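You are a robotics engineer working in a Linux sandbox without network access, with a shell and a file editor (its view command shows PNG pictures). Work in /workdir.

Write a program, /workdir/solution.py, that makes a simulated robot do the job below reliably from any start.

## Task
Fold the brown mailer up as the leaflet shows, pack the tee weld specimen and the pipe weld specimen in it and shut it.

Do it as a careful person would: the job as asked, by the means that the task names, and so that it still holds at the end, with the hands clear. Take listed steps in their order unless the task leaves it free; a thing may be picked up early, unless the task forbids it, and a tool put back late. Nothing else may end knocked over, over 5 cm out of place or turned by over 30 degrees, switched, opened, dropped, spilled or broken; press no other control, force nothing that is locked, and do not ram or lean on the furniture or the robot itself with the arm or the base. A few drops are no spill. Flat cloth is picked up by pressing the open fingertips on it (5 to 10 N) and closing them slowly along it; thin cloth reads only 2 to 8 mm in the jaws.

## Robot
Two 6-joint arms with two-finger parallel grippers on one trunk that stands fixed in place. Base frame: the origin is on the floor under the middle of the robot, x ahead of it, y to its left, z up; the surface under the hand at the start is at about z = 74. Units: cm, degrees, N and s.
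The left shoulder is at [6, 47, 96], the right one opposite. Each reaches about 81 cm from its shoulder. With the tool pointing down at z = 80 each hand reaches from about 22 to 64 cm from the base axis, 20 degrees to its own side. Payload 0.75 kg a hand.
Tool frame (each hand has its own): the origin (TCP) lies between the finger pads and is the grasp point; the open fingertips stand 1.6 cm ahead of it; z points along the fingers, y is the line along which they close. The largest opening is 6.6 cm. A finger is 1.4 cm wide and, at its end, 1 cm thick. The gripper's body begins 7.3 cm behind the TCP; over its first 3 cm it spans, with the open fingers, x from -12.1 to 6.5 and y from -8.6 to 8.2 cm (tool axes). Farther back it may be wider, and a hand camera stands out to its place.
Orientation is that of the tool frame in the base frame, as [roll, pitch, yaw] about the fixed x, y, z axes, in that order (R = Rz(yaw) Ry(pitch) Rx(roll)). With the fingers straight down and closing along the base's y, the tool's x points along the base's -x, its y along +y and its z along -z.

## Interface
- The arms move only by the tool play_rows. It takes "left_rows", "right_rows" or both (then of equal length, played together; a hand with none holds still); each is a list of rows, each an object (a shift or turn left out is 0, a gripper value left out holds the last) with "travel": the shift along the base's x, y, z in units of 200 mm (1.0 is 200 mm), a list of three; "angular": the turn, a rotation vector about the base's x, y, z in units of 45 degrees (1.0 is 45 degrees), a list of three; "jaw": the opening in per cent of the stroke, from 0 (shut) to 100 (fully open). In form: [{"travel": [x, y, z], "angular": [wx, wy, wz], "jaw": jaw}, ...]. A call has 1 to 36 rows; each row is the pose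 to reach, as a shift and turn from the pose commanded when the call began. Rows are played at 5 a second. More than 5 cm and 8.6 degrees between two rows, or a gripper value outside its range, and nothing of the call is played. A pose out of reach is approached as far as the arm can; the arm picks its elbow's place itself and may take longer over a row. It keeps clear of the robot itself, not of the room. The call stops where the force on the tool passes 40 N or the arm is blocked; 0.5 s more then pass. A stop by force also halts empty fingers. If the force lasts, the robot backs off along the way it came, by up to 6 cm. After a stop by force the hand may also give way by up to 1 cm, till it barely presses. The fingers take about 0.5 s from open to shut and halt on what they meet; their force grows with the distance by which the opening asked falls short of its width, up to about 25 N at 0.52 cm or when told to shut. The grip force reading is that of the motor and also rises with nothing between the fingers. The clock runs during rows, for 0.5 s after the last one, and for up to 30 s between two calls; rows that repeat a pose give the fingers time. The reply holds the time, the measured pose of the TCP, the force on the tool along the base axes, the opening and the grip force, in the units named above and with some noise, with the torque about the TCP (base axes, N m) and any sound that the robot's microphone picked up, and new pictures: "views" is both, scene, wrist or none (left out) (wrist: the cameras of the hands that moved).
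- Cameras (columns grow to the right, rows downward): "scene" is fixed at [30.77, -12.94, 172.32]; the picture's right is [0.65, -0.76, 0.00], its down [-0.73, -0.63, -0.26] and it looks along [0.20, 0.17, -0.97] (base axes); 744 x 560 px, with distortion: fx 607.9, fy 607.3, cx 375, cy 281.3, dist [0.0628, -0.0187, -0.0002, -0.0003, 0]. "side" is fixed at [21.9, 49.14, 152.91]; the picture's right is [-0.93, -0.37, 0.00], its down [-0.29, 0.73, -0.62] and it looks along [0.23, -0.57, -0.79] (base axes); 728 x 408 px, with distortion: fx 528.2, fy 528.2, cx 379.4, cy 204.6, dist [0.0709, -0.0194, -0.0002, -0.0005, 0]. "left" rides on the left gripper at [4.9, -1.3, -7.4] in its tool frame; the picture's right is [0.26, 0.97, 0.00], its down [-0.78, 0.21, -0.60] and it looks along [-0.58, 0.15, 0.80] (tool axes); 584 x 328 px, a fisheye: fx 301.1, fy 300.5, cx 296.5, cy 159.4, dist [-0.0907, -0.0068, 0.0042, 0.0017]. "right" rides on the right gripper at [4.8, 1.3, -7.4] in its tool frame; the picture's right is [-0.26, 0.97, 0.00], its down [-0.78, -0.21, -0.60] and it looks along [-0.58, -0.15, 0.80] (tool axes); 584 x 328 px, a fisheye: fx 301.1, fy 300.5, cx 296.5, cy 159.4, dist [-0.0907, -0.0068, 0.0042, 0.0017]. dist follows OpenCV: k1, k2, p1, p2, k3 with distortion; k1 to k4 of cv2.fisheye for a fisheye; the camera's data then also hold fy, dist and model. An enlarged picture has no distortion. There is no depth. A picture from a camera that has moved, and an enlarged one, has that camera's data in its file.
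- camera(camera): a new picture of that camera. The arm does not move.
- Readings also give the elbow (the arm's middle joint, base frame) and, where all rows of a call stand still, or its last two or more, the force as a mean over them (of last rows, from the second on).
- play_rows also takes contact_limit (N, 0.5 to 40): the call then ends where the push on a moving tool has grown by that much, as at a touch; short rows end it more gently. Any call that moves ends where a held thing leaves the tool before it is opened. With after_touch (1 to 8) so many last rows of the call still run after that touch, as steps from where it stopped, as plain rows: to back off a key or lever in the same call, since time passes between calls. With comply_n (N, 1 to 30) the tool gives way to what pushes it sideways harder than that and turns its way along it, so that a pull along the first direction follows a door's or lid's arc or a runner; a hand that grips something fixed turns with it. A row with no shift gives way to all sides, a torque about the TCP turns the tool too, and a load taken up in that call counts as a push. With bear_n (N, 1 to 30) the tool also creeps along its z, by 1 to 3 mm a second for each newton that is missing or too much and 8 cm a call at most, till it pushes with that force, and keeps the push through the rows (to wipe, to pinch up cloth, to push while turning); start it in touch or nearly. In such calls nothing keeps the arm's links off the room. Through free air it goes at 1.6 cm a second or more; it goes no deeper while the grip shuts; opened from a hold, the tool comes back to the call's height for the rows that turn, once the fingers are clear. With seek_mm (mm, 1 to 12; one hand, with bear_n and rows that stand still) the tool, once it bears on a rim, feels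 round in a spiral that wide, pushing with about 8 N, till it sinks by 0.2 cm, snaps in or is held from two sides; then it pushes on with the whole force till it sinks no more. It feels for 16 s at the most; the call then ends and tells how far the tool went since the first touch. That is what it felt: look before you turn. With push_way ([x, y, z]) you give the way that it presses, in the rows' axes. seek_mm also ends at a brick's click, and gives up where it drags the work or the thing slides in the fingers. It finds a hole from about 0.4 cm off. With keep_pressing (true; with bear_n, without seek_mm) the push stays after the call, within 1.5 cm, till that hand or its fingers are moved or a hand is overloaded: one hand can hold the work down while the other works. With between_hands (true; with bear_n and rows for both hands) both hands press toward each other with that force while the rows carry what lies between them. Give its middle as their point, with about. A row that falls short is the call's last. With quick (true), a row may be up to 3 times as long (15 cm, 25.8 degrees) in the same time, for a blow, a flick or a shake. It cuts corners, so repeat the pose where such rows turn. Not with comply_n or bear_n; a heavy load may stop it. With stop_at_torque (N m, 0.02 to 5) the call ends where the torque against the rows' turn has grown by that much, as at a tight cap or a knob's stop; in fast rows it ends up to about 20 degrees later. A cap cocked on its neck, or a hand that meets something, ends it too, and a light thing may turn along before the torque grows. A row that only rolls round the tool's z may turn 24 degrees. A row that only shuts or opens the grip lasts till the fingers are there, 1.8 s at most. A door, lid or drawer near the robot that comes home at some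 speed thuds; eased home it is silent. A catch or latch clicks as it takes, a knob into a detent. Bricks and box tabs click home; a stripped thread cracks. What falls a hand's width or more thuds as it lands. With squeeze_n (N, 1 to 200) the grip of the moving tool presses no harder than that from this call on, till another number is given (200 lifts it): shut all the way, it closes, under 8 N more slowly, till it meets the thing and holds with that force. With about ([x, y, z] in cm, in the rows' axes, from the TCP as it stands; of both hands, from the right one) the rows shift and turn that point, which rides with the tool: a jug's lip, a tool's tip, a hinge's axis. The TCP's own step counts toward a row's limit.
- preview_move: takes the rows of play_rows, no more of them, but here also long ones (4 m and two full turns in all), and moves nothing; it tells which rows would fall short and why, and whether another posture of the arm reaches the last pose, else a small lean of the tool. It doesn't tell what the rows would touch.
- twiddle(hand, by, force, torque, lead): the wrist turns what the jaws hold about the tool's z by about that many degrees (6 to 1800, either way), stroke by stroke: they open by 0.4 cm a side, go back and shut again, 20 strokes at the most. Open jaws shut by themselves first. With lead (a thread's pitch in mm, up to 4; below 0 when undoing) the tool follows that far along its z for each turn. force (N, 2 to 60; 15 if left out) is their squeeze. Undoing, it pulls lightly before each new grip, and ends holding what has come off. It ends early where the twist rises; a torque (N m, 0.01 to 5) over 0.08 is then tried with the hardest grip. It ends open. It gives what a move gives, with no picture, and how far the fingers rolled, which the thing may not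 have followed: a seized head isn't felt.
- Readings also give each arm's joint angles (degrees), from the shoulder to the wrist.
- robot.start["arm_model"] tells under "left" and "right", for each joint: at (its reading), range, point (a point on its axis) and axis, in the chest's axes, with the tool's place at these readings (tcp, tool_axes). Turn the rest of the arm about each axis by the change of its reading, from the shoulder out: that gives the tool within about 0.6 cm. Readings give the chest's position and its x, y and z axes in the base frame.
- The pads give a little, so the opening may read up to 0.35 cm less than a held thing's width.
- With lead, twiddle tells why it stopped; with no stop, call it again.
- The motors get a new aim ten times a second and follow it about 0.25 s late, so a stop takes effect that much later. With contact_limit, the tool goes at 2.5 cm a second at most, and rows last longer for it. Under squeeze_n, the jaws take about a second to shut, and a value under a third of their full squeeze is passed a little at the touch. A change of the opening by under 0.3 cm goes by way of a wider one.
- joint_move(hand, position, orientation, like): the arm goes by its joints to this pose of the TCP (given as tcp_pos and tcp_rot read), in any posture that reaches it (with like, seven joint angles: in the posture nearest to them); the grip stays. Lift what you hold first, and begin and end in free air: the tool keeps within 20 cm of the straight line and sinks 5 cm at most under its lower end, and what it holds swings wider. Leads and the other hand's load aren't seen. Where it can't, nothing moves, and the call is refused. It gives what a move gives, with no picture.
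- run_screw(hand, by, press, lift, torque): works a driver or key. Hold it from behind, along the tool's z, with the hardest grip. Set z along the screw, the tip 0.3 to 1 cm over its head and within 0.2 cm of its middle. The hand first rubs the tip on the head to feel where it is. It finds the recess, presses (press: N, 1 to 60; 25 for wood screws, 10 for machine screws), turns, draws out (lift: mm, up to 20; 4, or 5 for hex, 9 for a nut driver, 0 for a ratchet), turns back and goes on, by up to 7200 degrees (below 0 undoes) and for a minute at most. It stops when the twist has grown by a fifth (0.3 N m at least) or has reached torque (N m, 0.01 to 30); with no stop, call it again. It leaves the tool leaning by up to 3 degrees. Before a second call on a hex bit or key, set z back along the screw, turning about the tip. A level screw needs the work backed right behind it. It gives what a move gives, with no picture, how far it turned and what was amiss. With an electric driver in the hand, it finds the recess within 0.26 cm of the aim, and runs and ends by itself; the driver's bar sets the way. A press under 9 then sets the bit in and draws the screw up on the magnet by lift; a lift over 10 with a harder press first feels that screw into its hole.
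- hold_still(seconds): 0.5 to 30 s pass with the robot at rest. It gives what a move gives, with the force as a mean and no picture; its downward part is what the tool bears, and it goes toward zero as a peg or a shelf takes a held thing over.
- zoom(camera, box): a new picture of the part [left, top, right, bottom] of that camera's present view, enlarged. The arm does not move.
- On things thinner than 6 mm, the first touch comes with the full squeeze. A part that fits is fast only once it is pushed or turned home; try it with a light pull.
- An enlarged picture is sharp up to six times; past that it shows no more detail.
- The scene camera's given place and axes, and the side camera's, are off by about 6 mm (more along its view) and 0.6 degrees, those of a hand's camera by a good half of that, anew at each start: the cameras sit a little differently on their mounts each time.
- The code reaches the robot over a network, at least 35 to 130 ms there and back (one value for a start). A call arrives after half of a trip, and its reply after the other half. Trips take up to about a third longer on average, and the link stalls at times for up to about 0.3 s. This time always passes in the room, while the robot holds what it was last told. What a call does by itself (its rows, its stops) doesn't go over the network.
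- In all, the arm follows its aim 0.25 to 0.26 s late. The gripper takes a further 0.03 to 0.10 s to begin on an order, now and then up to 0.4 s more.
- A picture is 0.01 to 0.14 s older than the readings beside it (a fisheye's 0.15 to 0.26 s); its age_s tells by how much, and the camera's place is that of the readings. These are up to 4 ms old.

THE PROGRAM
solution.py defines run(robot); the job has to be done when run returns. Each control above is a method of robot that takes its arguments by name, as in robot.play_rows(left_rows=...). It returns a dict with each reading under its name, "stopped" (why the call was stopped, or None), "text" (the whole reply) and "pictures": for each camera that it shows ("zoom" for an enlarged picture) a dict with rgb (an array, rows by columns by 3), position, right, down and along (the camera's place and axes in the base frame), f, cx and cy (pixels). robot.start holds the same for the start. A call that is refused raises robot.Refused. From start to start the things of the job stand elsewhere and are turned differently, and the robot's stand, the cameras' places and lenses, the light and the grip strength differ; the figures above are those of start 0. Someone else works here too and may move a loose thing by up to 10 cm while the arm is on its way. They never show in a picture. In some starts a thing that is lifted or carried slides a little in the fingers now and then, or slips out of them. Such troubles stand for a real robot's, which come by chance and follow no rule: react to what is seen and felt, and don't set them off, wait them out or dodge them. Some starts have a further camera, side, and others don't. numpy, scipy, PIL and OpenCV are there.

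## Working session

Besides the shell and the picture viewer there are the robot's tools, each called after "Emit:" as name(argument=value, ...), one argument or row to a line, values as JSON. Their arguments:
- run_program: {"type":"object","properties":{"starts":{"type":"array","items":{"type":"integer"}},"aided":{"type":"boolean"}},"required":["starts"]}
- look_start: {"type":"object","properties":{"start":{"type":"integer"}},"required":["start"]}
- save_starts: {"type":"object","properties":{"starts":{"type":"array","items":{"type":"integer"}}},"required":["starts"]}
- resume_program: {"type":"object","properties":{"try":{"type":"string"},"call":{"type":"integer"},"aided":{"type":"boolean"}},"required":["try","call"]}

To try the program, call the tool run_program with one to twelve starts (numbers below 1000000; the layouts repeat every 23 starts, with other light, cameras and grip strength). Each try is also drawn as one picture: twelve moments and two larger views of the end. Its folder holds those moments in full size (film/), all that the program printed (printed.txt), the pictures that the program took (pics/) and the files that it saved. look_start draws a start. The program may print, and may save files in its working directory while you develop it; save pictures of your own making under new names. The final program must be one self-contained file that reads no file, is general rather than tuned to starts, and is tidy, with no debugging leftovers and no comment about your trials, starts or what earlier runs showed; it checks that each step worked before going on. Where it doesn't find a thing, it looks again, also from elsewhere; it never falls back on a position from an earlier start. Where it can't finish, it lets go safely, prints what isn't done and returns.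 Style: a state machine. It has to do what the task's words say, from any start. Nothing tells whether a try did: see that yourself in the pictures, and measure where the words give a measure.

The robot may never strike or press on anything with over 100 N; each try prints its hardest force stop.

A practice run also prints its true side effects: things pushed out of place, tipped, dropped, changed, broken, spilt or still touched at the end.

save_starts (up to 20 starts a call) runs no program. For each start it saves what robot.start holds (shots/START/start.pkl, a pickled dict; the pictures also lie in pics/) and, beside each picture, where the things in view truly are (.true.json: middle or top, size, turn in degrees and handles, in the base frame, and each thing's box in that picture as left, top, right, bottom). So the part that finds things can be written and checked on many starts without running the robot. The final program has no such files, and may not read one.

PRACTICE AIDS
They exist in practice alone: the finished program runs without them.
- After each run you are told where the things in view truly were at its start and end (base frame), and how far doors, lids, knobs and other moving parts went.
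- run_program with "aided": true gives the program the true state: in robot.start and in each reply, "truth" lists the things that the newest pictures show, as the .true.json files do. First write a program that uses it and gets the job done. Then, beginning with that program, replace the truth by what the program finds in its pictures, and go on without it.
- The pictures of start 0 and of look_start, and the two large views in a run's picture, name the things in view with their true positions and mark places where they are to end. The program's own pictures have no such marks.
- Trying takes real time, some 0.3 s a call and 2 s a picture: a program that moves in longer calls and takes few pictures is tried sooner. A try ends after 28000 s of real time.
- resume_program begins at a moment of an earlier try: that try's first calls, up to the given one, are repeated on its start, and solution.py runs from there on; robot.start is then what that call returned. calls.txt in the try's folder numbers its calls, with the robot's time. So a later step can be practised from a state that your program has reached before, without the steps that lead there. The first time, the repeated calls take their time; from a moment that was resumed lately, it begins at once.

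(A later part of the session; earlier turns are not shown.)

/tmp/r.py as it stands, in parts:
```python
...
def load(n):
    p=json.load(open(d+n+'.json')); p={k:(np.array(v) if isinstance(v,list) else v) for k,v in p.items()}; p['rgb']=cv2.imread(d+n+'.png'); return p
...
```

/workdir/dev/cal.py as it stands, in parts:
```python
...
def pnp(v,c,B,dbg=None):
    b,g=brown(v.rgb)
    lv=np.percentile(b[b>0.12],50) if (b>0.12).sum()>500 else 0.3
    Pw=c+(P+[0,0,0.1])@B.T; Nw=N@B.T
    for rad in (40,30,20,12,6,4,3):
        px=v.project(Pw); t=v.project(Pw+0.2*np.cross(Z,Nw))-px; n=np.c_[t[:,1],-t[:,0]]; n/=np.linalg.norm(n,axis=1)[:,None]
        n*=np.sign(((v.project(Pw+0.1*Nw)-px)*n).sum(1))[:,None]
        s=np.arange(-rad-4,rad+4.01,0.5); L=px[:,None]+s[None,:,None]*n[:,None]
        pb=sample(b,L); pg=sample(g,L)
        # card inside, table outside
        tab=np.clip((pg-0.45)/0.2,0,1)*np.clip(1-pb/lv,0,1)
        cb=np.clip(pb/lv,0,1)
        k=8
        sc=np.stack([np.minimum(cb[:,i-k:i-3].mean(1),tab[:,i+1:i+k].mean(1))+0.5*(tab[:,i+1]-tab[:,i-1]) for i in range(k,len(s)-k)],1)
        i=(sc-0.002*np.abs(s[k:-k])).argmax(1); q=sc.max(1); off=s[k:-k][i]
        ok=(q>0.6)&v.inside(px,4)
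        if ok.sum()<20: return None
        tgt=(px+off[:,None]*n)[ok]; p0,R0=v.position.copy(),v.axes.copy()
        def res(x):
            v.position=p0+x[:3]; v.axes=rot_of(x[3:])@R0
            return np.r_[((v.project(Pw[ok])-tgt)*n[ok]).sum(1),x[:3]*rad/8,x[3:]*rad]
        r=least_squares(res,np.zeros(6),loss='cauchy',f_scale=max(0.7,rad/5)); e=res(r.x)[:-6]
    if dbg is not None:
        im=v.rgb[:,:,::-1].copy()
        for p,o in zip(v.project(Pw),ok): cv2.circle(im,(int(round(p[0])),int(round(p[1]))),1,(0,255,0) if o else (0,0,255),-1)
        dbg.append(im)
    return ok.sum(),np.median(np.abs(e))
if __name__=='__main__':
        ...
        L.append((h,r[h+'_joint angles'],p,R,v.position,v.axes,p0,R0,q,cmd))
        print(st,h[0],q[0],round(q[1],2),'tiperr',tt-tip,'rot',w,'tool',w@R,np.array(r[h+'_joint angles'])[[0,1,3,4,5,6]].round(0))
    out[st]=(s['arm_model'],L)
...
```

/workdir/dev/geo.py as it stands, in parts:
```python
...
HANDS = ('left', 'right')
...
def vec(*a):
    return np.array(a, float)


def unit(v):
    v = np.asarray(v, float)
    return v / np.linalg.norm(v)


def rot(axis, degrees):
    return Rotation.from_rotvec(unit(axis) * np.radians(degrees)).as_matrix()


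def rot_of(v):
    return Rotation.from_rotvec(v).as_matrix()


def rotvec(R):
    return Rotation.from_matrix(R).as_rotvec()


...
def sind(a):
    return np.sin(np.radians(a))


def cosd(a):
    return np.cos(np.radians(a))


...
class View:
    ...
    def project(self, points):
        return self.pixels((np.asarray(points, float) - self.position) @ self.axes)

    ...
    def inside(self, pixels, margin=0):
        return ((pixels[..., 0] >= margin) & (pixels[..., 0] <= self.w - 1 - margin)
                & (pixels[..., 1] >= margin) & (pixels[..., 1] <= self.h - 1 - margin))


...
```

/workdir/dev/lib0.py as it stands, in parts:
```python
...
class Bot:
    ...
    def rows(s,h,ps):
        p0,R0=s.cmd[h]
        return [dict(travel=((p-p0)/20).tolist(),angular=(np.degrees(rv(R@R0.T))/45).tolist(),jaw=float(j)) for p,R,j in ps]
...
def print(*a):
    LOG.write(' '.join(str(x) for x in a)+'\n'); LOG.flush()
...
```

View /workdir/w/a.png

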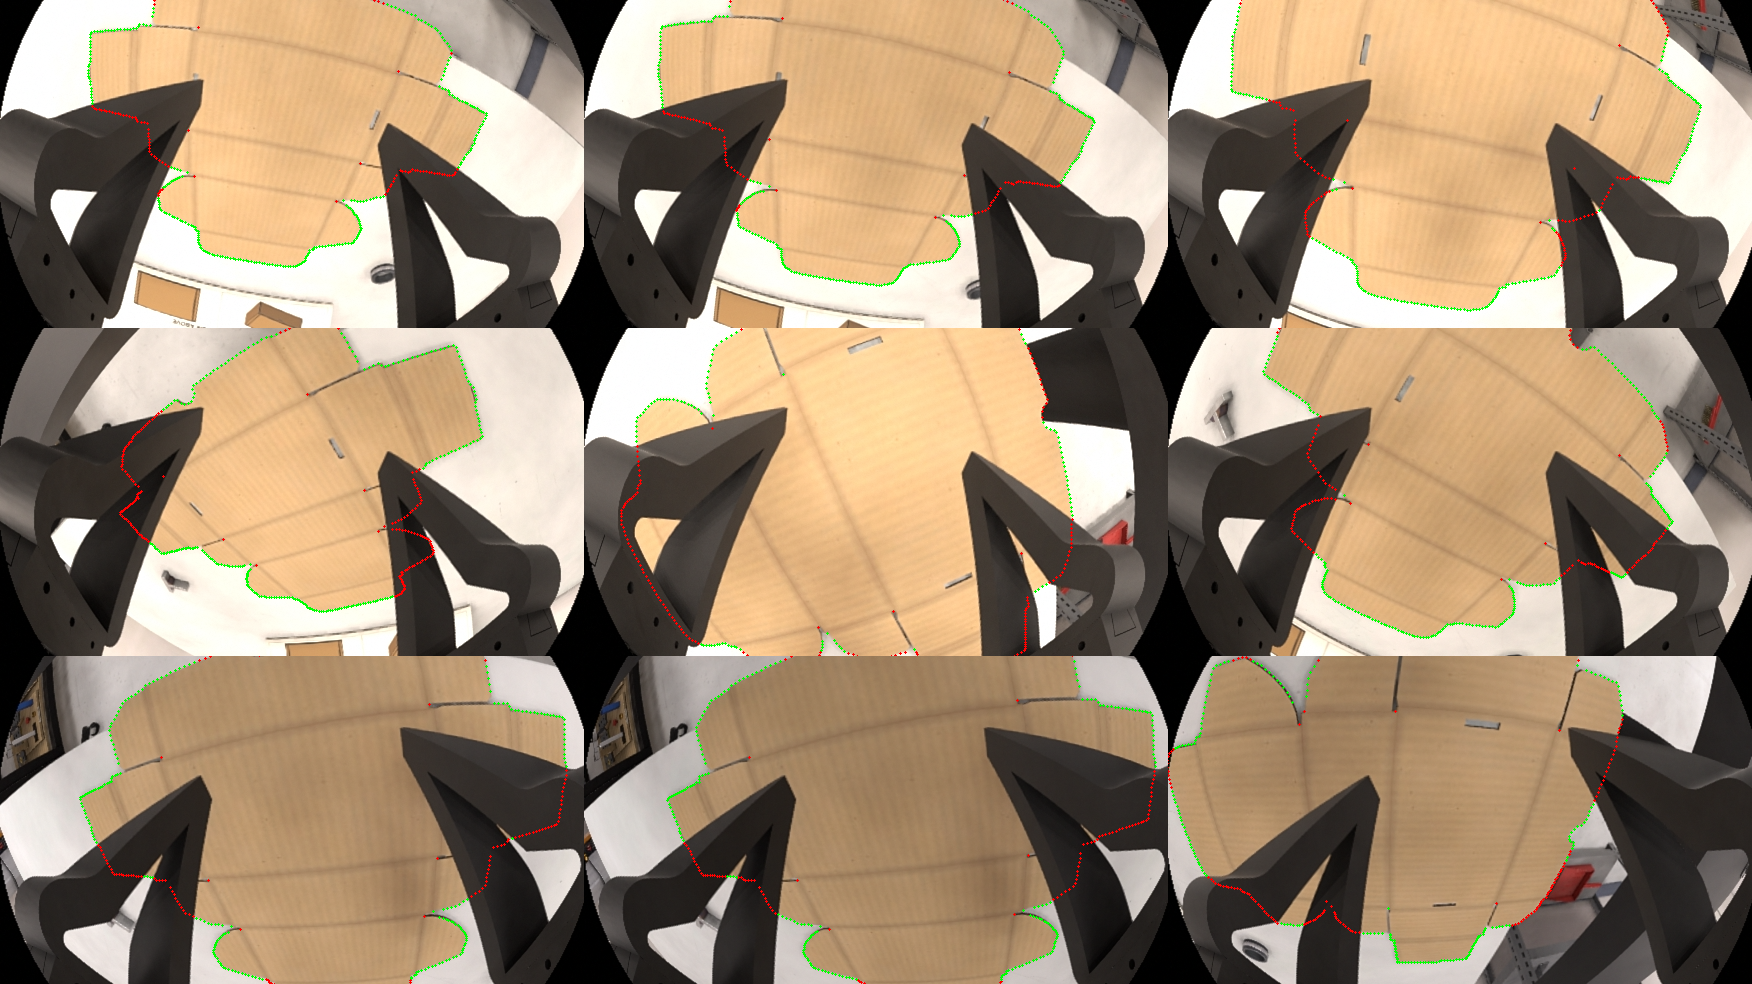

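```bash
cd /workdir && python3 - <<'E'
import re
s=open('dev/cal.py').read()
s=s.replace("""        ok=(q>0.6)&v.inside(px,4)
""","""        ok=(q>0.6)&v.inside(px,4)
        j=(i+k)[:,None]+np.arange(-4,5); w=np.take_along_axis(pb,j,1); hi=w[:,:1]; lo=w[:,-1:]
        fr=np.clip((w-lo)/np.maximum(hi-lo,1e-3),0,1); off=off+(fr.sum(1)-4.5)*0.5
""").replace("for rad in (40,30,20,12,6,4,3)","for rad in (40,30,20,12,6,4,3,3,3,3)").replace("x[:3]*rad/8,x[3:]*rad]","x[:3]*rad/30,x[3:]*rad/3]")
s=s.replace("return ok.sum(),np.median(np.abs(e))","return ok.sum(),np.median(np.abs(e)),Pw[ok],tgt,n[ok],v")
s=s.replace("        print(st,h[0]","        0 and print(st,h[0]")
open('dev/cal.py','w').write(s)
E
python3 dev/cal.py
cat > dev/cal2.py <<'E'
import sys,pickle; sys.path.insert(0,'/workdir/dev')
from geo import *
np.set_printoptions(precision=2,suppress=True,linewidth=190)
out=pickle.load(open('w/cal.pkl','rb'))
J=[0,1,3,4,5,6]
def fk(m,q):
    R=np.eye(3); t=np.zeros(3); ax=[];pt=[]
    for j in J:
        a=np.array(m['axis'][j]); p=np.array(m['point'][j]); ax.append(R@unit(a)); pt.append(R@p+t+[0,0,96])
        Rj=rot(a,q[j]-m['at'][j]); t=t+R@(p-Rj@p); R=R@Rj
    return R@m['tcp']+t+[0,0,96],R@np.array(m['tool_axes']).T,np.array(ax),np.array(pt)
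def grav(p,R,ax,pt):
    ms=[(0.8,(pt[1]+pt[2])/2,1),(0.45,(pt[2]+pt[3])/2,2),(0.4,(pt[3]+pt[4])/2,3),(0.15,pt[4],4),(0.7,p+R@vec(-1,0,-10),5)]
    return np.array([sum(ax[j]@np.cross(c-pt[j],-Z*9.8*m)/100 for m,c,k in ms if k>=j) for j in range(6)])
for st,(am,L) in out.items():
  for h in HANDS:
    Ls=[l for l in L if l[0]==h and l[8][0]>60]
    pre=[]
    for _,q,p,R,vp,va,p0,R0,qq,cmd in Ls:
        pf,Rf,ax,pt=fk(am[h],q); pre.append((ax,pt,grav(pf,Rf,ax,pt)))
    if st==0 and h=='left':
        print('fk err',np.abs(pf-p).max(),np.degrees(rotvec(Rf@R.T)), 'grav',pre[0][2],pre[3][2],pre[4][2])
    for mode in ('off','off+sag','off+sag+back'):
        def pose(x,l,pr):
            _,q,p,R,vp,va,p0,R0,qq,cmd=l; ax,pt,g=pr
            dq=x[:6].copy()
            if 'sag' in mode: dq+=x[15:21]*g
            if 'back' in mode: dq+=x[21:27]*np.tanh(g/0.05)
            D=np.eye(3); t=np.zeros(3)
            for j in range(6):
                Rj=rot(ax[j],dq[j]); t=t+D@(pt[j]-Rj@pt[j]); D=D@Rj
            Db=rot(Z,x[14]); c=vec(35,0,74); t=Db@(t-c)+c+[x[12],x[13],0]; D=Db@D
            return D@(p0+R@x[6:9])+t, D@R@rot_of(np.radians(x[9:12]))@R.T@R0, D@(p+1.6*R[:,2])+t
        sig=np.r_[[2]*6,[.3]*3,[.3]*3,.03,.03,.3,[.2,.2,.2,1,1,1],[.5]*6]
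        def res(x):
            r=[x/sig]
            for l,pr in zip(Ls,pre):
                v=l[8][5]; v.position,v.axes,_=pose(x,l,pr)
                r.append(((v.project(l[8][2])-l[8][3])*l[8][4]).sum(1)[::3])
            return np.concatenate(r)
        r=least_squares(res,np.zeros(27),loss='soft_l1',x_scale=sig); x=r.x
        e=[]
        for l,pr in zip(Ls,pre):
            cp,cR,tip=pose(x,l,pr); e.append(l[4]+l[5]@cR.T@(tip-cp)-tip)
        e=np.array(e)
        print(st,h,mode,'px',np.median(np.abs(r.fun[27:])).round(2),'own',np.median([l[8][1] for l in Ls]).round(2),'tip rms',np.sqrt((e**2).mean(0)),'off',x[:6],'cam',x[6:12],*(['sag',x[15:21]] if 'sag' in mode else []),*(['back',x[21:]] if 'back' in mode else []))
E
python3 dev/cal2.py
```

```text
fk err 0.0281100102014058 [ 0.03 -0.02 -0.02] grav [ 0.    8.76  3.9   0.06  0.02 -0.  ] [ 0.    6.27  3.52 -0.03  0.13  0.01] [ 0.    9.42  3.83 -0.2   0.04  0.  ]
0 left off px 0.48 own 0.19 tip rms [0.09 0.16 0.11] off [ 0.46  0.08 -0.41 -0.63  0.03 -0.33] cam [-0.02  0.33  0.1   0.25  0.28  0.  ]
0 left off+sag px 0.48 own 0.19 tip rms [0.09 0.15 0.11] off [ 0.48  0.14 -0.62 -0.65 -0.05 -0.36] cam [-0.02  0.35  0.1   0.25  0.28  0.  ] sag [ 0.   -0.01  0.09  0.2  -0.29 -0.69]
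0 left off+sag+back px 0.43 own 0.19 tip rms [0.07 0.14 0.1 ] off [ 0.45  0.33 -0.6  -0.63  0.01 -0.42] cam [0.03 0.39 0.03 0.29 0.27 0.  ] sag [-0.   -0.02  0.04  1.4  -1.73 -0.09] back [-0.    0.02 -0.04 -0.14  0.2  -0.41]
0 right off px 0.64 own 0.19 tip rms [0.07 0.1  0.09] off [-0.03  0.63 -0.34  0.76 -0.74 -2.45] cam [-0.45 -0.22  0.52  0.22 -0.08 -0.06]
0 right off+sag px 0.5 own 0.19 tip rms [0.07 0.09 0.07] off [-0.04  0.47 -0.96  0.79 -0.86 -2.31] cam [-0.45 -0.24  0.75  0.22 -0.18 -0.01] sag [ 0.   -0.03  0.29  0.52  0.55 -5.83]
0 right off+sag+back px 0.52 own 0.19 tip rms [0.07 0.09 0.08] off [-0.04  0.51 -0.96  0.79 -0.88 -2.32] cam [-0.45 -0.24  0.73  0.23 -0.19 -0.01] sag [-0.   -0.03  0.3   0.46  0.13 -0.29] back [-0.    0.03 -0.05 -0.    0.07 -0.46]
14 left off px 1.56 own 0.19 tip rms [0.26 0.23 0.34] off [ 0.13 -1.83  2.44  2.75 -4.16 -1.48] cam [ 0.76 -0.12 -0.37  0.34 -0.16  0.11]
14 left off+sag px 1.28 own 0.19 tip rms [0.26 0.27 0.47] off [ 0.65 -2.1  -0.53  2.54 -5.45 -0.79] cam [ 0.36 -0.05  0.82 -0.27 -0.33  0.04] sag [ 0.   -0.24  1.46  6.51  0.21 -0.06]
14 left off+sag+back px 1.22 own 0.19 tip rms [0.24 0.27 0.45] off [ 0.61 -1.38 -0.3   2.53 -5.46 -0.87] cam [ 0.47 -0.05  0.54 -0.25 -0.36  0.03] sag [ 0.   -0.26  1.29  5.01 -3.05 -0.06] back [ 0.   -0.07 -0.02  0.08  0.44 -0.69]
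14 right off px 0.52 own 0.18 tip rms [0.07 0.14 0.09] off [-0.06  0.19  0.05 -0.28  0.23  0.98] cam [-0.31  0.21  0.17 -0.24  0.16  0.  ]
14 right off+sag px 0.43 own 0.18 tip rms [0.07 0.09 0.08] off [ 0.02  0.92 -0.08 -0.24  0.36  0.94] cam [-0.33  0.23  0.14 -0.26  0.13  0.02] sag [ 0.   -0.05 -0.11  0.06  0.63  2.37]
14 right off+sag+back px 0.41 own 0.18 tip rms [0.06 0.08 0.08] off [ 0.03  0.94 -0.35 -0.26  0.35  0.9 ] cam [-0.33  0.23  0.12 -0.27  0.15  0.03] sag [ 0.   -0.05 -0.04  0.08  0.03 -0.17] back [-0.    0.05 -0.02 -0.03  0.09  0.31]
23 left off px 0.47 own 0.19 tip rms [0.07 0.12 0.13] off [ 0.53  0.06 -0.42 -0.57  0.09  0.32] cam [-0.27  0.14 -0.02 -0.01 -0.   -0.04]
23 left off+sag px 0.41 own 0.19 tip rms [0.08 0.11 0.14] off [ 0.56 -0.33 -0.27 -0.54  0.11  0.44] cam [-0.3   0.15  0.13 -0.02 -0.05 -0.04] sag [ 0.    0.02  0.01  1.31  0.16 -0.09]
23 left off+sag+back px 0.41 own 0.19 tip rms [0.07 0.1  0.14] off [ 0.54 -0.16 -0.27 -0.56  0.17  0.36] cam [-0.26  0.17  0.06 -0.01 -0.05 -0.04] sag [-0.    0.02 -0.04  1.9  -1.32  0.03] back [ 0.   -0.01 -0.02 -0.08  0.22 -0.17]
23 right off px 0.74 own 0.18 tip rms [0.17 0.2  0.22] off [ 0.12  0.54 -0.08  0.5  -0.75 -2.73] cam [-0.41 -0.32  0.14  0.28 -0.66 -0.1 ]
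23 right off+sag px 0.61 own 0.18 tip rms [0.15 0.19 0.21] off [ 0.21  1.27 -1.39  0.4  -0.79 -2.69] cam [-0.42 -0.38  0.17  0.21 -0.73 -0.07] sag [-0.   -0.07  0.32 -0.21  0.41 -2.83]
23 right off+sag+back px 0.71 own 0.18 tip rms [0.15 0.18 0.21] off [ 0.17  1.12 -1.57  0.32 -0.82 -2.7 ] cam [-0.39 -0.39  0.14  0.24 -0.65 -0.05] sag [-0.   -0.07  0.42  0.68  0.34 -0.21] back [ 0.    0.06 -0.08 -0.43 -0.04 -0.13]
```

```bash
cd /workdir && cat > dev/cal3.py <<'E'
exec(open('dev/cal2.py').read().split('for st,(am,L)')[0])
import itertools
for st,h in ((14,'left'),(23,'right'),(0,'right'),(0,'left'),(14,'right')):
    am,L=out[st]
    Ls=[l for l in L if l[0]==h and l[8][0]>60]
    pre=[]
    for _,q,p,R,vp,va,p0,R0,qq,cmd in Ls:
        pf,Rf,ax,pt=fk(am[h],q); pre.append((ax,pt,grav(pf,Rf,ax,pt),np.array(q)[J]))
    qm=np.mean([p[3] for p in pre],0); prev=[pre[0][3]]+[p[3] for p in pre[:-1]]
    for mode in ('lin','sin','dir','len','lin+sag','sin+sag+dir'):
        def pose(x,l,pr,qp):
            _,q,p,R,vp,va,p0,R0,qq,cmd=l; ax,pt,g,q=pr
            dq=x[:6].copy()
            if 'sag' in mode: dq+=x[15:21]*g
            if 'lin' in mode: dq+=x[21:27]*np.radians(q-qm)
            if 'sin' in mode: dq+=x[21:27]*sind(q-qm)+x[27:33]*(cosd(q-qm)-1)
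            if 'dir' in mode: dq+=x[33:39]*np.sign(q-qp)
            D=np.eye(3); t=np.zeros(3)
            for j in range(6):
                Rj=rot(ax[j],dq[j]); t=t+D@(pt[j]-Rj@pt[j]); D=D@Rj
            if 'len' in mode: t=t+x[21]*unit(pt[2]-pt[1])+x[22]*ax[3]+x[23]*ax[2]+x[24]*Z
            Db=rot(Z,x[14]); c=vec(35,0,74); t=Db@(t-c)+c+[x[12],x[13],0]; D=Db@D
            return D@(p0+R@x[6:9])+t, D@R@rot_of(np.radians(x[9:12]))@R.T@R0, D@(p+1.6*R[:,2])+t
        sig=np.r_[[2]*6,[.3]*3,[.3]*3,.03,.03,.3,[.2,.2,.2,1,1,1],[1.5]*12,[.5]*6]
        def res(x):
            r=[x/sig]
            for l,pr,qp in zip(Ls,pre,prev):
                v=l[8][5]; v.position,v.axes,_=pose(x,l,pr,qp)
                r.append(((v.project(l[8][2])-l[8][3])*l[8][4]).sum(1)[::3])
            return np.concatenate(r)
        r=least_squares(res,np.zeros(39),loss='soft_l1',x_scale=sig,max_nfev=15); x=r.x
        e=[]
        for l,pr,qp in zip(Ls,pre,prev):
            cp,cR,tip=pose(x,l,pr,qp); e.append(l[4]+l[5]@cR.T@(tip-cp)-tip)
        e=np.array(e)
        print(st,h[0],mode,'px',np.median(np.abs(r.fun[39:])).round(2),'rms',np.sqrt((e**2).mean(0)),'off',x[:6].round(1),'cam',x[6:9].round(1),[x[i:i+6].round(1).tolist() for i in (15,21,27,33) if np.abs(x[i:i+6]).max()>0.01])
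E
python3 dev/cal3.py
```

```text
14 l lin px 1.08 rms [0.28 0.3  0.5 ] off [ 0.4 -4.9  5.6  2.2 -5.9 -0.8] cam [ 0.6 -0.2  1.1] [[1.4, -3.5, -2.8, -2.1, -2.6, -0.1]]
14 l sin px 0.68 rms [0.18 0.22 0.31] off [ 0.4 -3.1  2.9  2.5 -3.5 -1.7] cam [0.6 0.1 0.7] [[2.6, -2.9, -2.1, 0.0, -4.0, -0.1], [25.2, 7.8, -1.4, 4.9, 9.6, -0.4]]
14 l dir px 1.3 rms [0.27 0.26 0.39] off [ 0.1 -3.5  4.8  2.8 -5.7 -2. ] cam [ 0.6 -0.3  0.1] [[0.0, -1.0, -1.5, 0.1, -0.5, -0.1]]
14 l len px 1.16 rms [0.21 0.26 0.38] off [-1.5 -3.1  2.8  2.6 -4.3 -1.6] cam [ 0.7 -0.1 -0.8] [[-0.5, -0.2, -1.8, -1.0, 0.0, 0.0]]
14 l lin+sag px 1.07 rms [0.18 0.27 0.22] off [ 0.4 -6.  -4.   2.7 -4.1 -0.8] cam [ 0.8  0.1 -0.3] [[-0.0, 0.5, 1.5, -0.2, -4.8, 0.5], [1.1, -2.9, 0.8, -1.2, -1.3, 0.1]]
14 l sin+sag+dir px 0.68 rms [0.13 0.28 0.23] off [ 0.5 -2.4  2.2  2.4 -3.3 -0.8] cam [0.6 0.  0.2] [[0.0, 0.0, 0.0, 1.3, 2.4, -0.1], [2.2, -2.7, -1.0, -0.3, -2.0, 0.0], [11.1, 8.2, -1.2, -2.0, 9.2, -0.3], [-0.1, 0.2, -0.2, -0.3, -0.5, -0.2]]
23 r lin px 0.58 rms [0.14 0.13 0.19] off [ 0.5  0.7 -0.1  0.5 -1.3 -2.6] cam [-0.5 -0.4  0. ] [[-0.9, -1.5, -1.0, 0.1, -0.6, -0.2]]
23 r sin px 0.66 rms [0.08 0.17 0.18] off [ 0.4  1.  -0.3  0.7 -0.9 -2.7] cam [-0.4 -0.4 -0.2] [[-0.8, -1.0, -0.5, 0.9, -0.4, -0.1], [4.7, -2.7, 1.3, 4.5, 0.7, 0.1]]
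23 r dir px 0.62 rms [0.17 0.19 0.23] off [ 0.1  0.8 -0.6  0.5 -0.6 -2.5] cam [-0.4 -0.3  0.1] [[-0.0, -0.0, 0.0, -0.1, -0.1, 0.0]]
23 r len px 0.73 rms [0.15 0.13 0.2 ] off [-0.5  0.3 -0.1  0.5 -0.7 -2.8] cam [-0.4 -0.3 -0.1] [[-0.4, -0.1, 0.5, -0.3, 0.0, 0.0]]
23 r lin+sag px 0.61 rms [0.14 0.14 0.18] off [ 0.4 -0.8  0.7  0.5 -1.2 -2.6] cam [-0.5 -0.4  0.1] [[0.0, 0.2, -0.2, -0.5, 0.4, 0.4], [-0.8, -1.9, -0.9, -0.2, -0.4, -0.2]]
23 r sin+sag+dir px 0.48 rms [0.07 0.17 0.12] off [ 0.1 -0.8  0.7  0.8 -1.1 -3. ] cam [-0.4 -0.4  0.1] [[-0.0, 0.1, 0.0, -2.1, 0.1, 1.2], [-0.4, -5.0, -3.2, 0.4, -2.9, 0.2], [5.8, 7.4, -2.0, 7.1, 5.3, -0.0], [-0.0, 0.5, 0.5, -0.2, 0.5, -0.3]]
0 r lin px 0.47 rms [0.07 0.08 0.08] off [-0.1 -0.1  0.7  0.7 -1.2 -2.3] cam [-0.4 -0.2  0.8] [[-0.2, -0.8, -0.8, -0.6, -0.7, -0.0]]
0 r sin px 0.41 rms [0.05 0.1  0.08] off [-0.  -0.1  0.7  0.7 -1.1 -2.5] cam [-0.4 -0.3  0.7] [[-0.1, -0.7, -0.7, -0.4, -0.8, -0.2], [-0.2, -1.2, 0.5, -0.0, 0.8, -0.3]]
0 r dir px 0.5 rms [0.08 0.08 0.08] off [ 0.   0.7 -0.5  0.8 -0.8 -2.3] cam [-0.4 -0.2  0.5] [[-0.1, -0.1, -0.0, -0.1, -0.1, -0.0]]
0 r len px 0.55 rms [0.07 0.06 0.07] off [-0.4  0.3 -0.2  0.7 -0.7 -2.5] cam [-0.5 -0.2  0.4] [[-0.1, -0.1, 0.4, -0.4, 0.0, 0.0]]
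0 r lin+sag px 0.47 rms [0.06 0.08 0.09] off [-0.   0.1 -0.5  0.6 -1.1 -2.2] cam [-0.4 -0.3  0.7] [[-0.0, 0.0, 0.2, -1.0, -0.5, 0.5], [-0.1, -0.6, -0.5, -0.9, -0.6, -0.0]]
0 r sin+sag+dir px 0.37 rms [0.05 0.09 0.08] off [-0.   2.4 -0.8  0.4 -1.1 -2.4] cam [-0.4 -0.3  0.6] [[-0.0, -0.2, 0.3, -2.1, -0.4, 0.0], [0.1, 0.9, -0.0, -1.3, -0.2, -0.1], [-1.0, -1.6, 1.0, -0.7, -0.1, -0.2], [-0.1, -0.1, -0.0, -0.1, -0.1, -0.1]]
0 l lin px 0.5 rms [0.09 0.15 0.12] off [ 0.5 -0.1 -0.2 -0.7 -0.1 -0.3] cam [-0.   0.3  0.2] [[-0.0, -0.2, -0.2, -0.4, -0.2, -0.0]]
0 l sin px 0.48 rms [0.09 0.13 0.11] off [ 0.5 -0.3 -0.3 -0.7  0.2 -0.4] cam [-0.1  0.4  0.4] [[0.3, -0.1, -0.2, -0.2, -0.4, -0.1], [5.6, 0.3, 0.0, 2.5, 0.3, 0.2]]
0 l dir px 0.46 rms [0.07 0.13 0.11] off [ 0.5  0.1 -0.3 -0.7 -0.  -0.3] cam [-0.   0.4  0. ] [[-0.0, -0.1, -0.1, -0.1, -0.0, -0.1]]
0 l len px 0.46 rms [0.09 0.15 0.12] off [ 0.3  0.1 -0.4 -0.7 -0.1 -0.4] cam [-0.   0.3  0.1] [[-0.0, 0.0, -0.2, 0.0, 0.0, 0.0]]
0 l lin+sag px 0.49 rms [0.09 0.14 0.11] off [ 0.4  1.1 -0.8 -0.7 -0.1 -0.4] cam [0.  0.3 0.1] [[0.0, -0.1, 0.1, -0.6, -1.0, -0.3], [-0.1, 0.1, -0.3, -0.6, -0.5, -0.0]]
0 l sin+sag+dir px 0.39 rms [0.06 0.13 0.1 ] off [ 0.4  2.4 -0.5 -0.7  0.1 -0.3] cam [0.  0.4 0. ] [[0.0, -0.3, 0.1, 1.1, 0.0, 0.1], [0.5, 0.4, -0.7, 1.0, -0.8, -0.2], [-0.4, 2.5, 0.0, 1.0, 0.1, 0.2], [-0.1, -0.0, -0.0, -0.2, 0.0, -0.1]]
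14 r lin px 0.42 rms [0.05 0.09 0.08] off [ 0.1  0.7 -0.7 -0.2  0.2  1. ] cam [-0.4  0.2  0.1] [[-0.4, -0.3, 0.0, 0.0, -0.1, -0.1]]
14 r sin px 0.39 rms [0.07 0.08 0.08] off [ 0.1  0.6 -0.7 -0.2  0.2  1.3] cam [-0.4  0.3  0.2] [[-0.4, -0.9, -0.5, -0.2, -0.4, -0.1], [0.6, 3.6, -1.1, 0.1, 0.2, 0.3]]
14 r dir px 0.4 rms [0.1  0.13 0.08] off [-0.1  0.2 -0.1 -0.2  0.3  1.1] cam [-0.3  0.2  0.3] [[-0.1, -0.0, -0.0, -0.2, -0.1, -0.2]]
14 r len px 0.45 rms [0.05 0.08 0.09] off [ 0.4  0.  -0.3 -0.2  0.5  1. ] cam [-0.4  0.2  0.1] [[-0.1, 0.1, -0.4, -0.4, 0.0, 0.0]]
14 r lin+sag px 0.4 rms [0.06 0.09 0.08] off [ 0.1 -0.4 -0.1 -0.4  0.4  1. ] cam [-0.3  0.2  0.1] [[0.0, 0.1, -0.2, -1.3, 0.3, 9.4], [-0.2, -0.6, 0.0, -0.7, -0.1, -0.1]]
14 r sin+sag+dir px 0.33 rms [0.06 0.07 0.06] off [-0.   1.3 -0.5 -0.3  0.1  1.1] cam [-0.3  0.3  0.2] [[-0.0, -0.1, 0.0, -0.7, -0.5, 0.3], [-0.2, -0.8, -0.7, -0.4, -0.5, 0.0], [-0.1, 3.6, -1.0, -0.4, -0.3, 0.2], [-0.0, 0.0, -0.0, -0.2, -0.1, -0.1]]
```

```bash
cd /workdir && cat > dev/cal4.py <<'E'
exec(open('dev/cal2.py').read().split('for st,(am,L)')[0])
for st,h in ((14,'left'),(23,'right'),(0,'right')):
    am,L=out[st]
    Ls=[l for l in L if l[0]==h and l[8][0]>60]
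    pre=[]
    for _,q,p,R,vp,va,p0,R0,qq,cmd in Ls:
        pf,Rf,ax,pt=fk(am[h],q); pre.append((ax,pt,grav(pf,Rf,ax,pt),np.array(q)[J]))
    for n in (1,2,3,4,6,8,12):
        def pose(x,l,pr):
            _,q,p,R,vp,va,p0,R0,qq,cmd=l; ax,pt,g,q=pr
            dq=x[:6]+x[15:21]*g+x[21:27]*sind(n*q)+x[27:33]*cosd(n*q)
            D=np.eye(3); t=np.zeros(3)
            for j in range(6):
                Rj=rot(ax[j],dq[j]); t=t+D@(pt[j]-Rj@pt[j]); D=D@Rj
            Db=rot(Z,x[14]); c=vec(35,0,74); t=Db@(t-c)+c+[x[12],x[13],0]; D=Db@D
            return D@(p0+R@x[6:9])+t, D@R@rot_of(np.radians(x[9:12]))@R.T@R0, D@(p+1.6*R[:,2])+t
        sig=np.r_[[2]*6,[.3]*3,[.3]*3,.03,.03,.3,[.1,.1,.1,.5,.5,.5],[1.]*12]
        def res(x):
            r=[x/sig]
            for l,pr in zip(Ls,pre):
                v=l[8][5]; v.position,v.axes,_=pose(x,l,pr)
                r.append(((v.project(l[8][2])-l[8][3])*l[8][4]).sum(1)[::3])
            return np.concatenate(r)
        r=least_squares(res,np.zeros(33),loss='soft_l1',x_scale=sig,max_nfev=15); x=r.x
        print(st,h[0],n,'px',np.median(np.abs(r.fun[33:])).round(2),round(r.cost),'off',x[:6].round(1),'cam',x[6:9].round(1),'sag',x[15:21].round(2),'amp',np.hypot(x[21:27],x[27:33]).round(1))
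am,L=out[14]
for l in L:
    if l[0]=='left' and l[8][0]>60:
        _,q,p,R,vp,va,p0,R0,qq,cmd=l
        pf,Rf,ax,pt=fk(am['left'],q)
        mt=vec(.5,0,0); dR=va@R0.T; dp=vp-(p0+R@mt)
        Jm=np.r_[np.cross(ax,p0-pt).T,ax.T*15]; dq=np.linalg.lstsq(np.r_[Jm,np.eye(6)*2],np.r_[dp,rotvec(dR)*15,np.zeros(6)],rcond=None)[0]
        print(np.array(q)[J].round(0),np.degrees(dq).round(1),grav(pf,Rf,ax,pt),qq[0])
E
python3 dev/cal4.py
```

```text
14 l 1 px 0.73 599 off [-23.7 -12.7   2.2  -1.5 -11.2  -0.8] cam [0.5 0.2 0.7] sag [ 0.    0.64  0.24 -0.08  0.07 -0.06] amp [24.4  5.9  1.4  4.   8.7  0.5]
14 l 2 px 0.63 553 off [-5.5 -4.4  2.4  1.3 -5.4 -1.3] cam [0.6 0.  0.7] sag [ 0.   -0.1   0.21 -0.11  0.35 -0.06] amp [6.  2.4 1.1 1.2 2.7 0.1]
14 l 3 px 0.59 522 off [-3.   0.8  1.5  2.2 -4.  -1.3] cam [0.5 0.  1.1] sag [-0.   -0.65  0.42  0.11  0.18 -0.04] amp [3.5 1.6 0.7 0.5 1.2 0.3]
14 l 4 px 0.67 526 off [-1.8 -0.1  2.1  2.1 -3.3 -1.3] cam [0.5 0.1 1.3] sag [ 0.   -0.49  0.16  0.13  1.45 -0.09] amp [2.3 1.2 0.3 0.5 0.8 0.3]
14 l 6 px 0.7 534 off [ 0.5 -0.8  1.7  1.6 -4.5 -0.7] cam [0.4 0.  0.6] sag [ 0.   -0.31  0.44 -0.05  1.94 -0.07] amp [0.3 0.6 0.2 0.7 0.4 0.2]
14 l 8 px 0.79 602 off [ 1.  -1.   1.3  1.7 -5.4 -0.2] cam [0.2 0.1 0.3] sag [ 0.   -0.26  0.69  0.88 -0.03  0.05] amp [0.2 0.4 0.1 0.8 0.4 0. ]
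14 l 12 px 0.99 755 off [ 0.3 -1.   0.5  3.4 -4.8 -1.3] cam [ 0.5 -0.1  0.5] sag [ 0.   -0.26  0.88  7.02 -0.49 -0.24] amp [0.1 0.3 0.2 0.5 0.3 0.1]
23 r 1 px 0.65 364 off [-3.9  1.8 -1.1 -5.8 -1.8 -2.9] cam [-0.4 -0.4 -0.3] sag [ 0.    0.05  0.04  0.93 -1.21  0.34] amp [4.5 2.3 1.5 7.  1.2 0.1]
23 r 2 px 0.61 344 off [-1.5  1.  -2.1 -1.1 -1.1 -2.7] cam [-0.3 -0.3 -0.6] sag [ 0.    0.2   0.19  0.76 -1.67  0.26] amp [2.1 1.5 0.7 2.3 0.5 0.2]
23 r 3 px 0.64 360 off [-0.6  2.3 -4.2  0.2 -0.9 -2.9] cam [-0.3 -0.3 -0.5] sag [-0.   -0.04  0.82  1.63 -2.29  0.61] amp [1.1 0.4 0.2 1.4 0.4 0.2]
23 r 4 px 0.71 352 off [-0.4  2.8 -4.6  0.4 -0.6 -2.9] cam [-0.4 -0.3 -0.2] sag [-0.   -0.19  1.01  0.22 -1.58  0.22] amp [0.7 0.4 0.3 0.8 0.6 0.2]
23 r 6 px 0.75 327 off [-0.1  3.3 -2.3  0.5 -0.3 -3.5] cam [-0.5 -0.5 -0. ] sag [-0.   -0.27  0.46 -0.94  0.31  0.27] amp [0.4 0.3 0.3 0.4 0.4 0.1]
23 r 8 px 0.69 369 off [ 0.1  2.5 -3.7  0.5 -0.9 -3.2] cam [-0.3 -0.4 -0.1] sag [ 0.   -0.17  0.9  -0.97 -1.31  0.03] amp [0.2 0.2 0.2 0.4 0.2 0. ]
23 r 12 px 0.74 350 off [ 0.2  1.2 -0.6  0.1  0.3 -3.4] cam [-0.5 -0.5 -0.1] sag [-0.    0.05 -0.27 -0.97  2.13 -0.69] amp [0.3 0.1 0.2 0.4 0.1 0.1]
0 r 1 px 0.41 210 off [ 0.1  1.2 -0.7  0.8 -1.8 -2.2] cam [-0.4 -0.3  0.7] sag [-0.   -0.03  0.18 -0.76 -0.02  0.27] amp [0.2 1.  0.6 0.8 1.  0.3]
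0 r 2 px 0.4 213 off [ 0.   0.3 -0.2  0.7 -1.1 -2.3] cam [-0.4 -0.3  0.7] sag [ 0.    0.03  0.08 -0.21  0.16  0.21] amp [0.1 0.6 0.3 0.3 0.3 0.3]
0 r 3 px 0.4 222 off [-0.  -1.  -0.3  0.7 -0.9 -2.1] cam [-0.4 -0.3  0.6] sag [-0.    0.22  0.04  0.54  0.   -0.29] amp [0.1 0.8 0.3 0.2 0.1 0.1]
0 r 4 px 0.4 191 off [ 0.1 -1.6 -0.4  0.7 -0.7 -2.3] cam [-0.4 -0.3  0.7] sag [0.   0.24 0.06 0.92 0.22 0.22] amp [0.1 0.5 0.2 0.3 0.2 0.3]
0 r 6 px 0.44 193 off [ 0.  -0.5 -0.6  0.7 -0.4 -2.4] cam [-0.5 -0.3  0.7] sag [ 0.    0.12  0.05  0.62  0.86 -0.29] amp [0.1 0.2 0.1 0.3 0.2 0.3]
0 r 8 px 0.44 211 off [ 0.   0.7 -1.   0.7 -0.7 -2.3] cam [-0.5 -0.3  0.6] sag [-0.   -0.02  0.19  0.18  0.84 -0.14] amp [0.1 0.  0.1 0.1 0.2 0.3]
0 r 12 px 0.44 212 off [-0.1  1.1 -0.   0.9 -0.6 -2.1] cam [-0.5 -0.3  0.9] sag [-0.   -0.12  0.05  1.23  1.05 -0.74] amp [0.1 0.2 0.2 0.  0.2 0.3]
[63. 41. 56.  0. 84. 63.] [ 0.7 -2.   2.4  2.5 -4.  -0.1] [ 0.    8.87  3.91  0.06  0.02 -0.  ] 259
[62. 48. 49.  1. 85. 62.] [ 0.6 -2.4  3.1  2.4 -4.4 -0.1] [ 0.    9.31  3.9   0.05  0.01 -0.  ] 281
[ 56.  68.  13.   7. 104.  58.] [ 0.3 -1.4 -1.2  2.5 -3.2 -0.4] [ 0.   10.04  3.85 -0.02 -0.02 -0.  ] 235
[ 57.  14. 107.   5.  53.  10.] [ 0.6 -2.3  2.1  2.7 -3.2 -0.3] [ 0.    6.18  3.52 -0.03  0.14  0.01] 227
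[50. 52. 53. 23. 69. 98.] [ 0.2 -2.6  3.6  1.8 -4.8 -0.8] [ 0.    9.46  3.85 -0.18  0.04  0.  ] 102
[58. 60. 25.  8. 94. 78.] [ 0.5 -5.2  7.9  2.4 -7.2 -1. ] [ 0.    9.9   3.92 -0.03  0.01  0.  ] 236
[58. 66. 16.  7. 99. 84.] [ 0.8 -3.4  3.7  2.1 -4.7 -1.6] [ 0.   10.01  3.87 -0.02 -0.   -0.  ] 209
[58. 67. 15.  7. 99. 84.] [ 0.6 -3.   3.1  1.9 -3.8 -0.7] [ 0.   10.03  3.87 -0.02 -0.   -0.  ] 186
[55. 33. 95.  3. 42. 83.] [ 1.  -2.   1.9  1.6 -3.8  0.7] [0.   7.6  3.22 0.04 0.13 0.01] 168
[70. 43. 67.  7. 77. 40.] [ 0.6 -1.9  1.9  2.8 -3.8 -0.3] [ 0.    8.78  3.66 -0.04 -0.03  0.  ] 163
[ 67.  37.  77.   0.  94. -38.] [-0.3 -1.8  1.3  3.8 -2.8 -1.3] [ 0.    7.99  3.29 -0.04 -0.28  0.02] 83
[ 47.  29. 103.  45.  58.   1.] [-0.  -2.3  2.3  2.6 -3.6 -1.1] [ 0.    7.02  2.99 -0.29 -0.14  0.04] 98
```

```bash
cd /workdir && cat > dev/cal5.py <<'E'
exec(open('dev/cal2.py').read().split('for st,(am,L)')[0])
def ik(m,q,p,R):
    q=np.array(q,float)
    for i in range(30):
        pf,Rf,ax,pt=fk(m,q); Jm=np.r_[np.cross(ax,pf-pt).T,ax.T*15]
        e=np.r_[p-pf,rotvec(R@Rf.T)*15]
        q[J]+=np.degrees(np.linalg.solve(Jm.T@Jm+0.01*np.eye(6),Jm.T@e))
    return q,np.linalg.norm(e)
for st in (0,14,23):
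  s,D=pickle.load(open(f'runs/014_start{st}/data.pkl','rb'))
  for h in HANDS:
    m=s['arm_model'][h]; prev=None; rows=[]
    for hh,r,cmd in D:
        if hh!=h: continue
        q=np.array(r[h+'_joint angles']); qc,e=ik(m,q,*cmd)
        pf,Rf,ax,pt=fk(m,q); g=grav(pf,Rf,ax,pt)
        if prev is not None and e<0.01 and q[3]>25: rows.append(((q-qc)[J],(qc-prev)[J],g))
        if st==14 and h=='left': print(q[J].round(0),'err',(q-qc)[J],'mv',None if prev is None else (qc-prev)[J].round(0),round(e,2),r['pictures'][h]['age_s'])
        prev=qc
    E,M,G=(np.array(a) for a in zip(*rows))
    o=[]
    for j in range(6):
        A=np.c_[np.ones(len(E)),np.sign(M[:,j])]; c=np.linalg.lstsq(A,E[:,j],rcond=None)[0]; o.append((c.round(2).tolist(),(E[:,j]-A@c).std().round(2).item()))
    print(st,h,len(E),o)
E
python3 dev/cal5.py
```

```text
0 left 4 [([-0.12, 0.12], 2.89), ([-5.49, 3.94], 5.21), ([15.0, 11.37], 15.33), ([2.22, 2.88], 8.13), ([-3.65, 1.61], 4.4), ([-21.57, -22.83], 32.49)]
0 right 8 [([-5.96, -2.02], 5.77), ([-0.07, -2.06], 7.28), ([10.21, -5.56], 12.36), ([2.82, -5.4], 15.24), ([-1.67, -3.86], 12.43), ([91.96, -7.76], 89.95)]
[63. 41. 56.  0. 84. 63.] err [ 0.07  0.07  1.51  0.06 -0.5  -0.08] mv None 0.0 0.201
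[62. 48. 49.  1. 85. 62.] err [ 0.1   0.43  0.87 -0.25  0.02  0.06] mv [-1.  7. -6.  1. -0. -2.] 0.0 0.192
[ 56.  68.  13.   7. 104.  58.] err [  2.56   6.31 -14.36  -2.53   6.14   3.56] mv [ -8.  15. -21.   8.  13.  -7.] 3.11 0.2
[ 57.  14. 107.   5.  53.  10.] err [ 3.19 -4.44  7.9  -1.15 -5.03  3.74] mv [ -0. -44.  72.  -3. -40. -48.] 0.0 0.173
[50. 52. 53. 23. 69. 98.] err [ 3.05 -5.79  9.92 -4.36 -3.63  2.61] mv [ -7.  39. -55.  22.  14.  89.] 0.0 0.2
[58. 60. 25.  8. 94. 78.] err [ 3.03 -5.62 10.03 -3.52 -4.7   2.33] mv [  9.   8. -28. -16.  27. -19.] 2.1 0.202
[58. 66. 16.  7. 99. 84.] err [   9.41 -389.69  780.74  -57.51 -409.67  295.86] mv [  -7.  389. -780.   53.  410. -288.] 39.7 0.17
[58. 67. 15.  7. 99. 84.] err [ -6514.7    1089.65    467.48   -544.66   4304.59 -10833.61] mv [ 6524. -1478.   312.   487. -4714. 11130.] 66.9 0.194
[57. 37. 85. 18. 60. 46.] err [   -1.16  3506.37 -7748.97    30.61  4243.43  -188.41] mv [ -6514.  -2447.   8287.   -565.     22. -10683.] 125.27 0.2
[67. 38. 83.  6. 68. 36.] err [  1.29 -24.25  54.92  12.17 -25.38 -67.61] mv [    8.  3532. -7806.     7.  4277.  -131.] 4.17 0.179
[55. 33. 95.  3. 42. 83.] err [ -1.31 -31.08  69.94  11.71 -43.44 -72.67] mv [-10.   2.  -3.  -2.  -8.  52.] 9.9 0.171
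[70. 43. 67.  7. 77. 40.] err [-1438.26   240.47  -474.47  -166.35   995.17 -1320.3 ] mv [ 1452.  -261.   516.   182. -1004.  1205.] 8.2 0.184
[ 67.  37.  77.   0.  94. -38.] err [-1084.61   310.91   113.74  -373.5   -784.47   638.9 ] mv [ -356.   -76.  -577.   200.  1796. -2037.] 31.68 0.198
[ 47.  29. 103.  45.  58.   1.] err [ -3.35 -20.33  53.05  18.76 -14.8  -95.27] mv [-1102.   323.    86.  -348.  -805.   772.] 0.0 0.191
14 left 4 [([0.37, -0.37], 2.67), ([-6.5, -2.06], 7.53), ([17.94, 12.54], 16.28), ([3.25, -5.55], 7.19), ([-5.11, 1.49], 5.33), ([-22.22, -24.11], 34.63)]
14 right 8 [([-6.54, -1.81], 5.82), ([2.04, 0.07], 4.98), ([5.83, -1.31], 8.14), ([2.82, 0.7], 16.21), ([1.58, -1.01], 13.56), ([-84.98, -68.38], 94.79)]
23 left 4 [([-0.12, 0.12], 2.72), ([-5.45, 4.03], 5.34), ([14.76, 11.37], 15.29), ([2.28, 2.95], 8.18), ([-3.44, 1.39], 4.13), ([-22.47, -23.57], 33.94)]
23 right 10 [([-7.27, -1.7], 5.92), ([-1.1, -6.48], 8.45), ([9.29, -12.42], 15.73), ([4.87, -3.53], 12.4), ([2.08, -8.27], 14.52), ([49.08, -50.82], 112.49)]
```

```bash
cd /workdir && python3 - <<'E'
import pickle
s,D=pickle.load(open('runs/014_start14/data.pkl','rb'))
print(D[1][1].keys())
print(D[1][1]['text'])
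for i in (2,3,6,8): print('--',D[i][1]['stopped'],[l for l in D[i][1]['text'].split('\n') if not l.startswith(('left_','right_','chest'))])
E
head -c 1500 runs/014_start14/log.txt; grep -h "commanded" runs/*/log.txt runs/*/printed.txt 2>/dev/null| cut -c1-400 | sort | uniq | head -8
```

```text
dict_keys(['stopped', 'text', 'clock', 'left_tcp_pos', 'left_tcp_rot', 'left_ft_force', 'left_torque', 'left_finger_gap', 'left_gripper_force', 'left_joint angles', 'left_elbow', 'right_tcp_pos', 'right_tcp_rot', 'right_ft_force', 'right_torque', 'right_finger_gap', 'right_gripper_force', 'right_joint angles', 'right_elbow', "left joints allow a turn about the tool's z of", 'chest position', 'chest axes', 'truth', 'pictures'])
clock: 5.6
left_tcp_pos: [31.83, -2.05, 87.95]
left_tcp_rot: [178.8, -1.7, 179.9]
left_ft_force: [-4.7, 10.4, 2.0]
left_torque: [0.31, 0.07, 0.0]
left_finger_gap: 6.59
left_gripper_force: 0.0
left_joint angles: [61.9, 48.1, 0.0, 49.0, 0.9, 84.8, 61.7]
left_elbow: [18.35, 23.77, 111.81]
right_tcp_pos: [34.98, -44.97, 99.43]
right_tcp_rot: [180.0, -1.3, 179.9]
right_ft_force: [8.3, 0.7, 1.9]
right_torque: [0.04, 0.18, -0.01]
right_finger_gap: 6.61
right_gripper_force: 0.1
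right_joint angles: [4.0, -10.5, 0.0, 114.4, 0.1, 77.4, 4.0]
right_elbow: [6.31, -46.82, 126.36]
left joints allow a turn about the tool's z of: [230.0, -110.0]
chest position: [0.0, 0.01, 95.99]
chest axes: [[1.0, 0.0, 0.0], [0.0, 1.0, 0.0], [0.0, 0.0, 1.0]]
-- None ['clock: 6.7', 'left hand out of reach, approached as far as the arm can: row 2 (row 2: joint 2 at its end (1 is at the shoulder); short by 2.7 cm and 4.0 degrees)', "left joints allow a turn about the tool's z of: [230.0, -110.0]"]
-- None ['clock: 9.0', "left joints allow a turn about the tool's z of: [180.0, -160.0]"]
-- None ['clock: 15.0', 'left hand out of reach, approached as far as the arm can: row 1 (row 1: joint 2 at its end (1 is at the shoulder); short by 0.3 cm and 1.0 degrees)', "left joints allow a turn about the tool's z of: [250.0, -90.0]"]
-- None ['clock: 17.7', "left joints allow a turn about the tool's z of: [220.0, -130.0]"]
STOP stopped in row 1 (left hand): the force on the tool passed its limit at 40 N (the readings are from after the stop); the commanded pose is now the measured one | stopped in row 1 (left hand): the force on the tool passed its limit at 40 N (the readings are from after the stop); the commanded pose is now the measured one
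STOP stopped in row 12 (left hand): the force on the tool changed by as much as was asked; the commanded pose now lies on the row's line, as far along as the tool got | stopped in row 12 (left hand): the force on the tool changed by as much as was asked; the commanded pose now lies on the row's line, as far along as the tool got
STOP stopped in row 2 (right hand): the force on the tool passed its limit at 40 N (the readings are from after the stop); the commanded pose is now the measured one | stopped in row 2 (right hand): the force on the tool passed its limit at 40 N (the readings are from after the stop); the commanded pose is now the measured one
STOP stopped in row 4 (right hand): the force on the tool changed by as much as was asked; the commanded pose now lies on the row's line, as far along as the tool got | stopped in row 4 (right hand): the force on the tool changed by as much as was asked; the commanded pose now lies on the row's line, as far along as the tool got
STOP stopped in row 4 (right hand): the force on the tool passed its limit at 40 N (the readings are from after the stop); the commanded pose is now the measured one | stopped in row 4 (right hand): the force on the tool passed its limit at 40 N (the readings are from after the stop); the commanded pose is now the measured one
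STOP stopped in row 5 (right hand): the force on the tool changed by as much as was asked; the commanded pose now lies on the row's line, as far along as the tool got | stopped in row 5 (right hand): the force on the tool changed by as much as was asked; the commanded pose now lies on the row's line, as far along as the tool got
STOP stopped in row 5 (right hand): the force on the tool passed its limit at 40 N (the readings are from after the stop); the commanded pose is now the measured one | stopped in row 5 (right hand): the force on the tool passed its limit at 40 N (the readings are from after the stop); the commanded pose is now the measured one
STOP stopped in row 6 (right hand): the force on the tool changed by as much as was asked; the commanded pose now lies on the row's line, as far along as the tool got | stopped in row 6 (right hand): the force on the tool changed by as much as was asked; the commanded pose now lies on the row's line, as far along as the tool got
```

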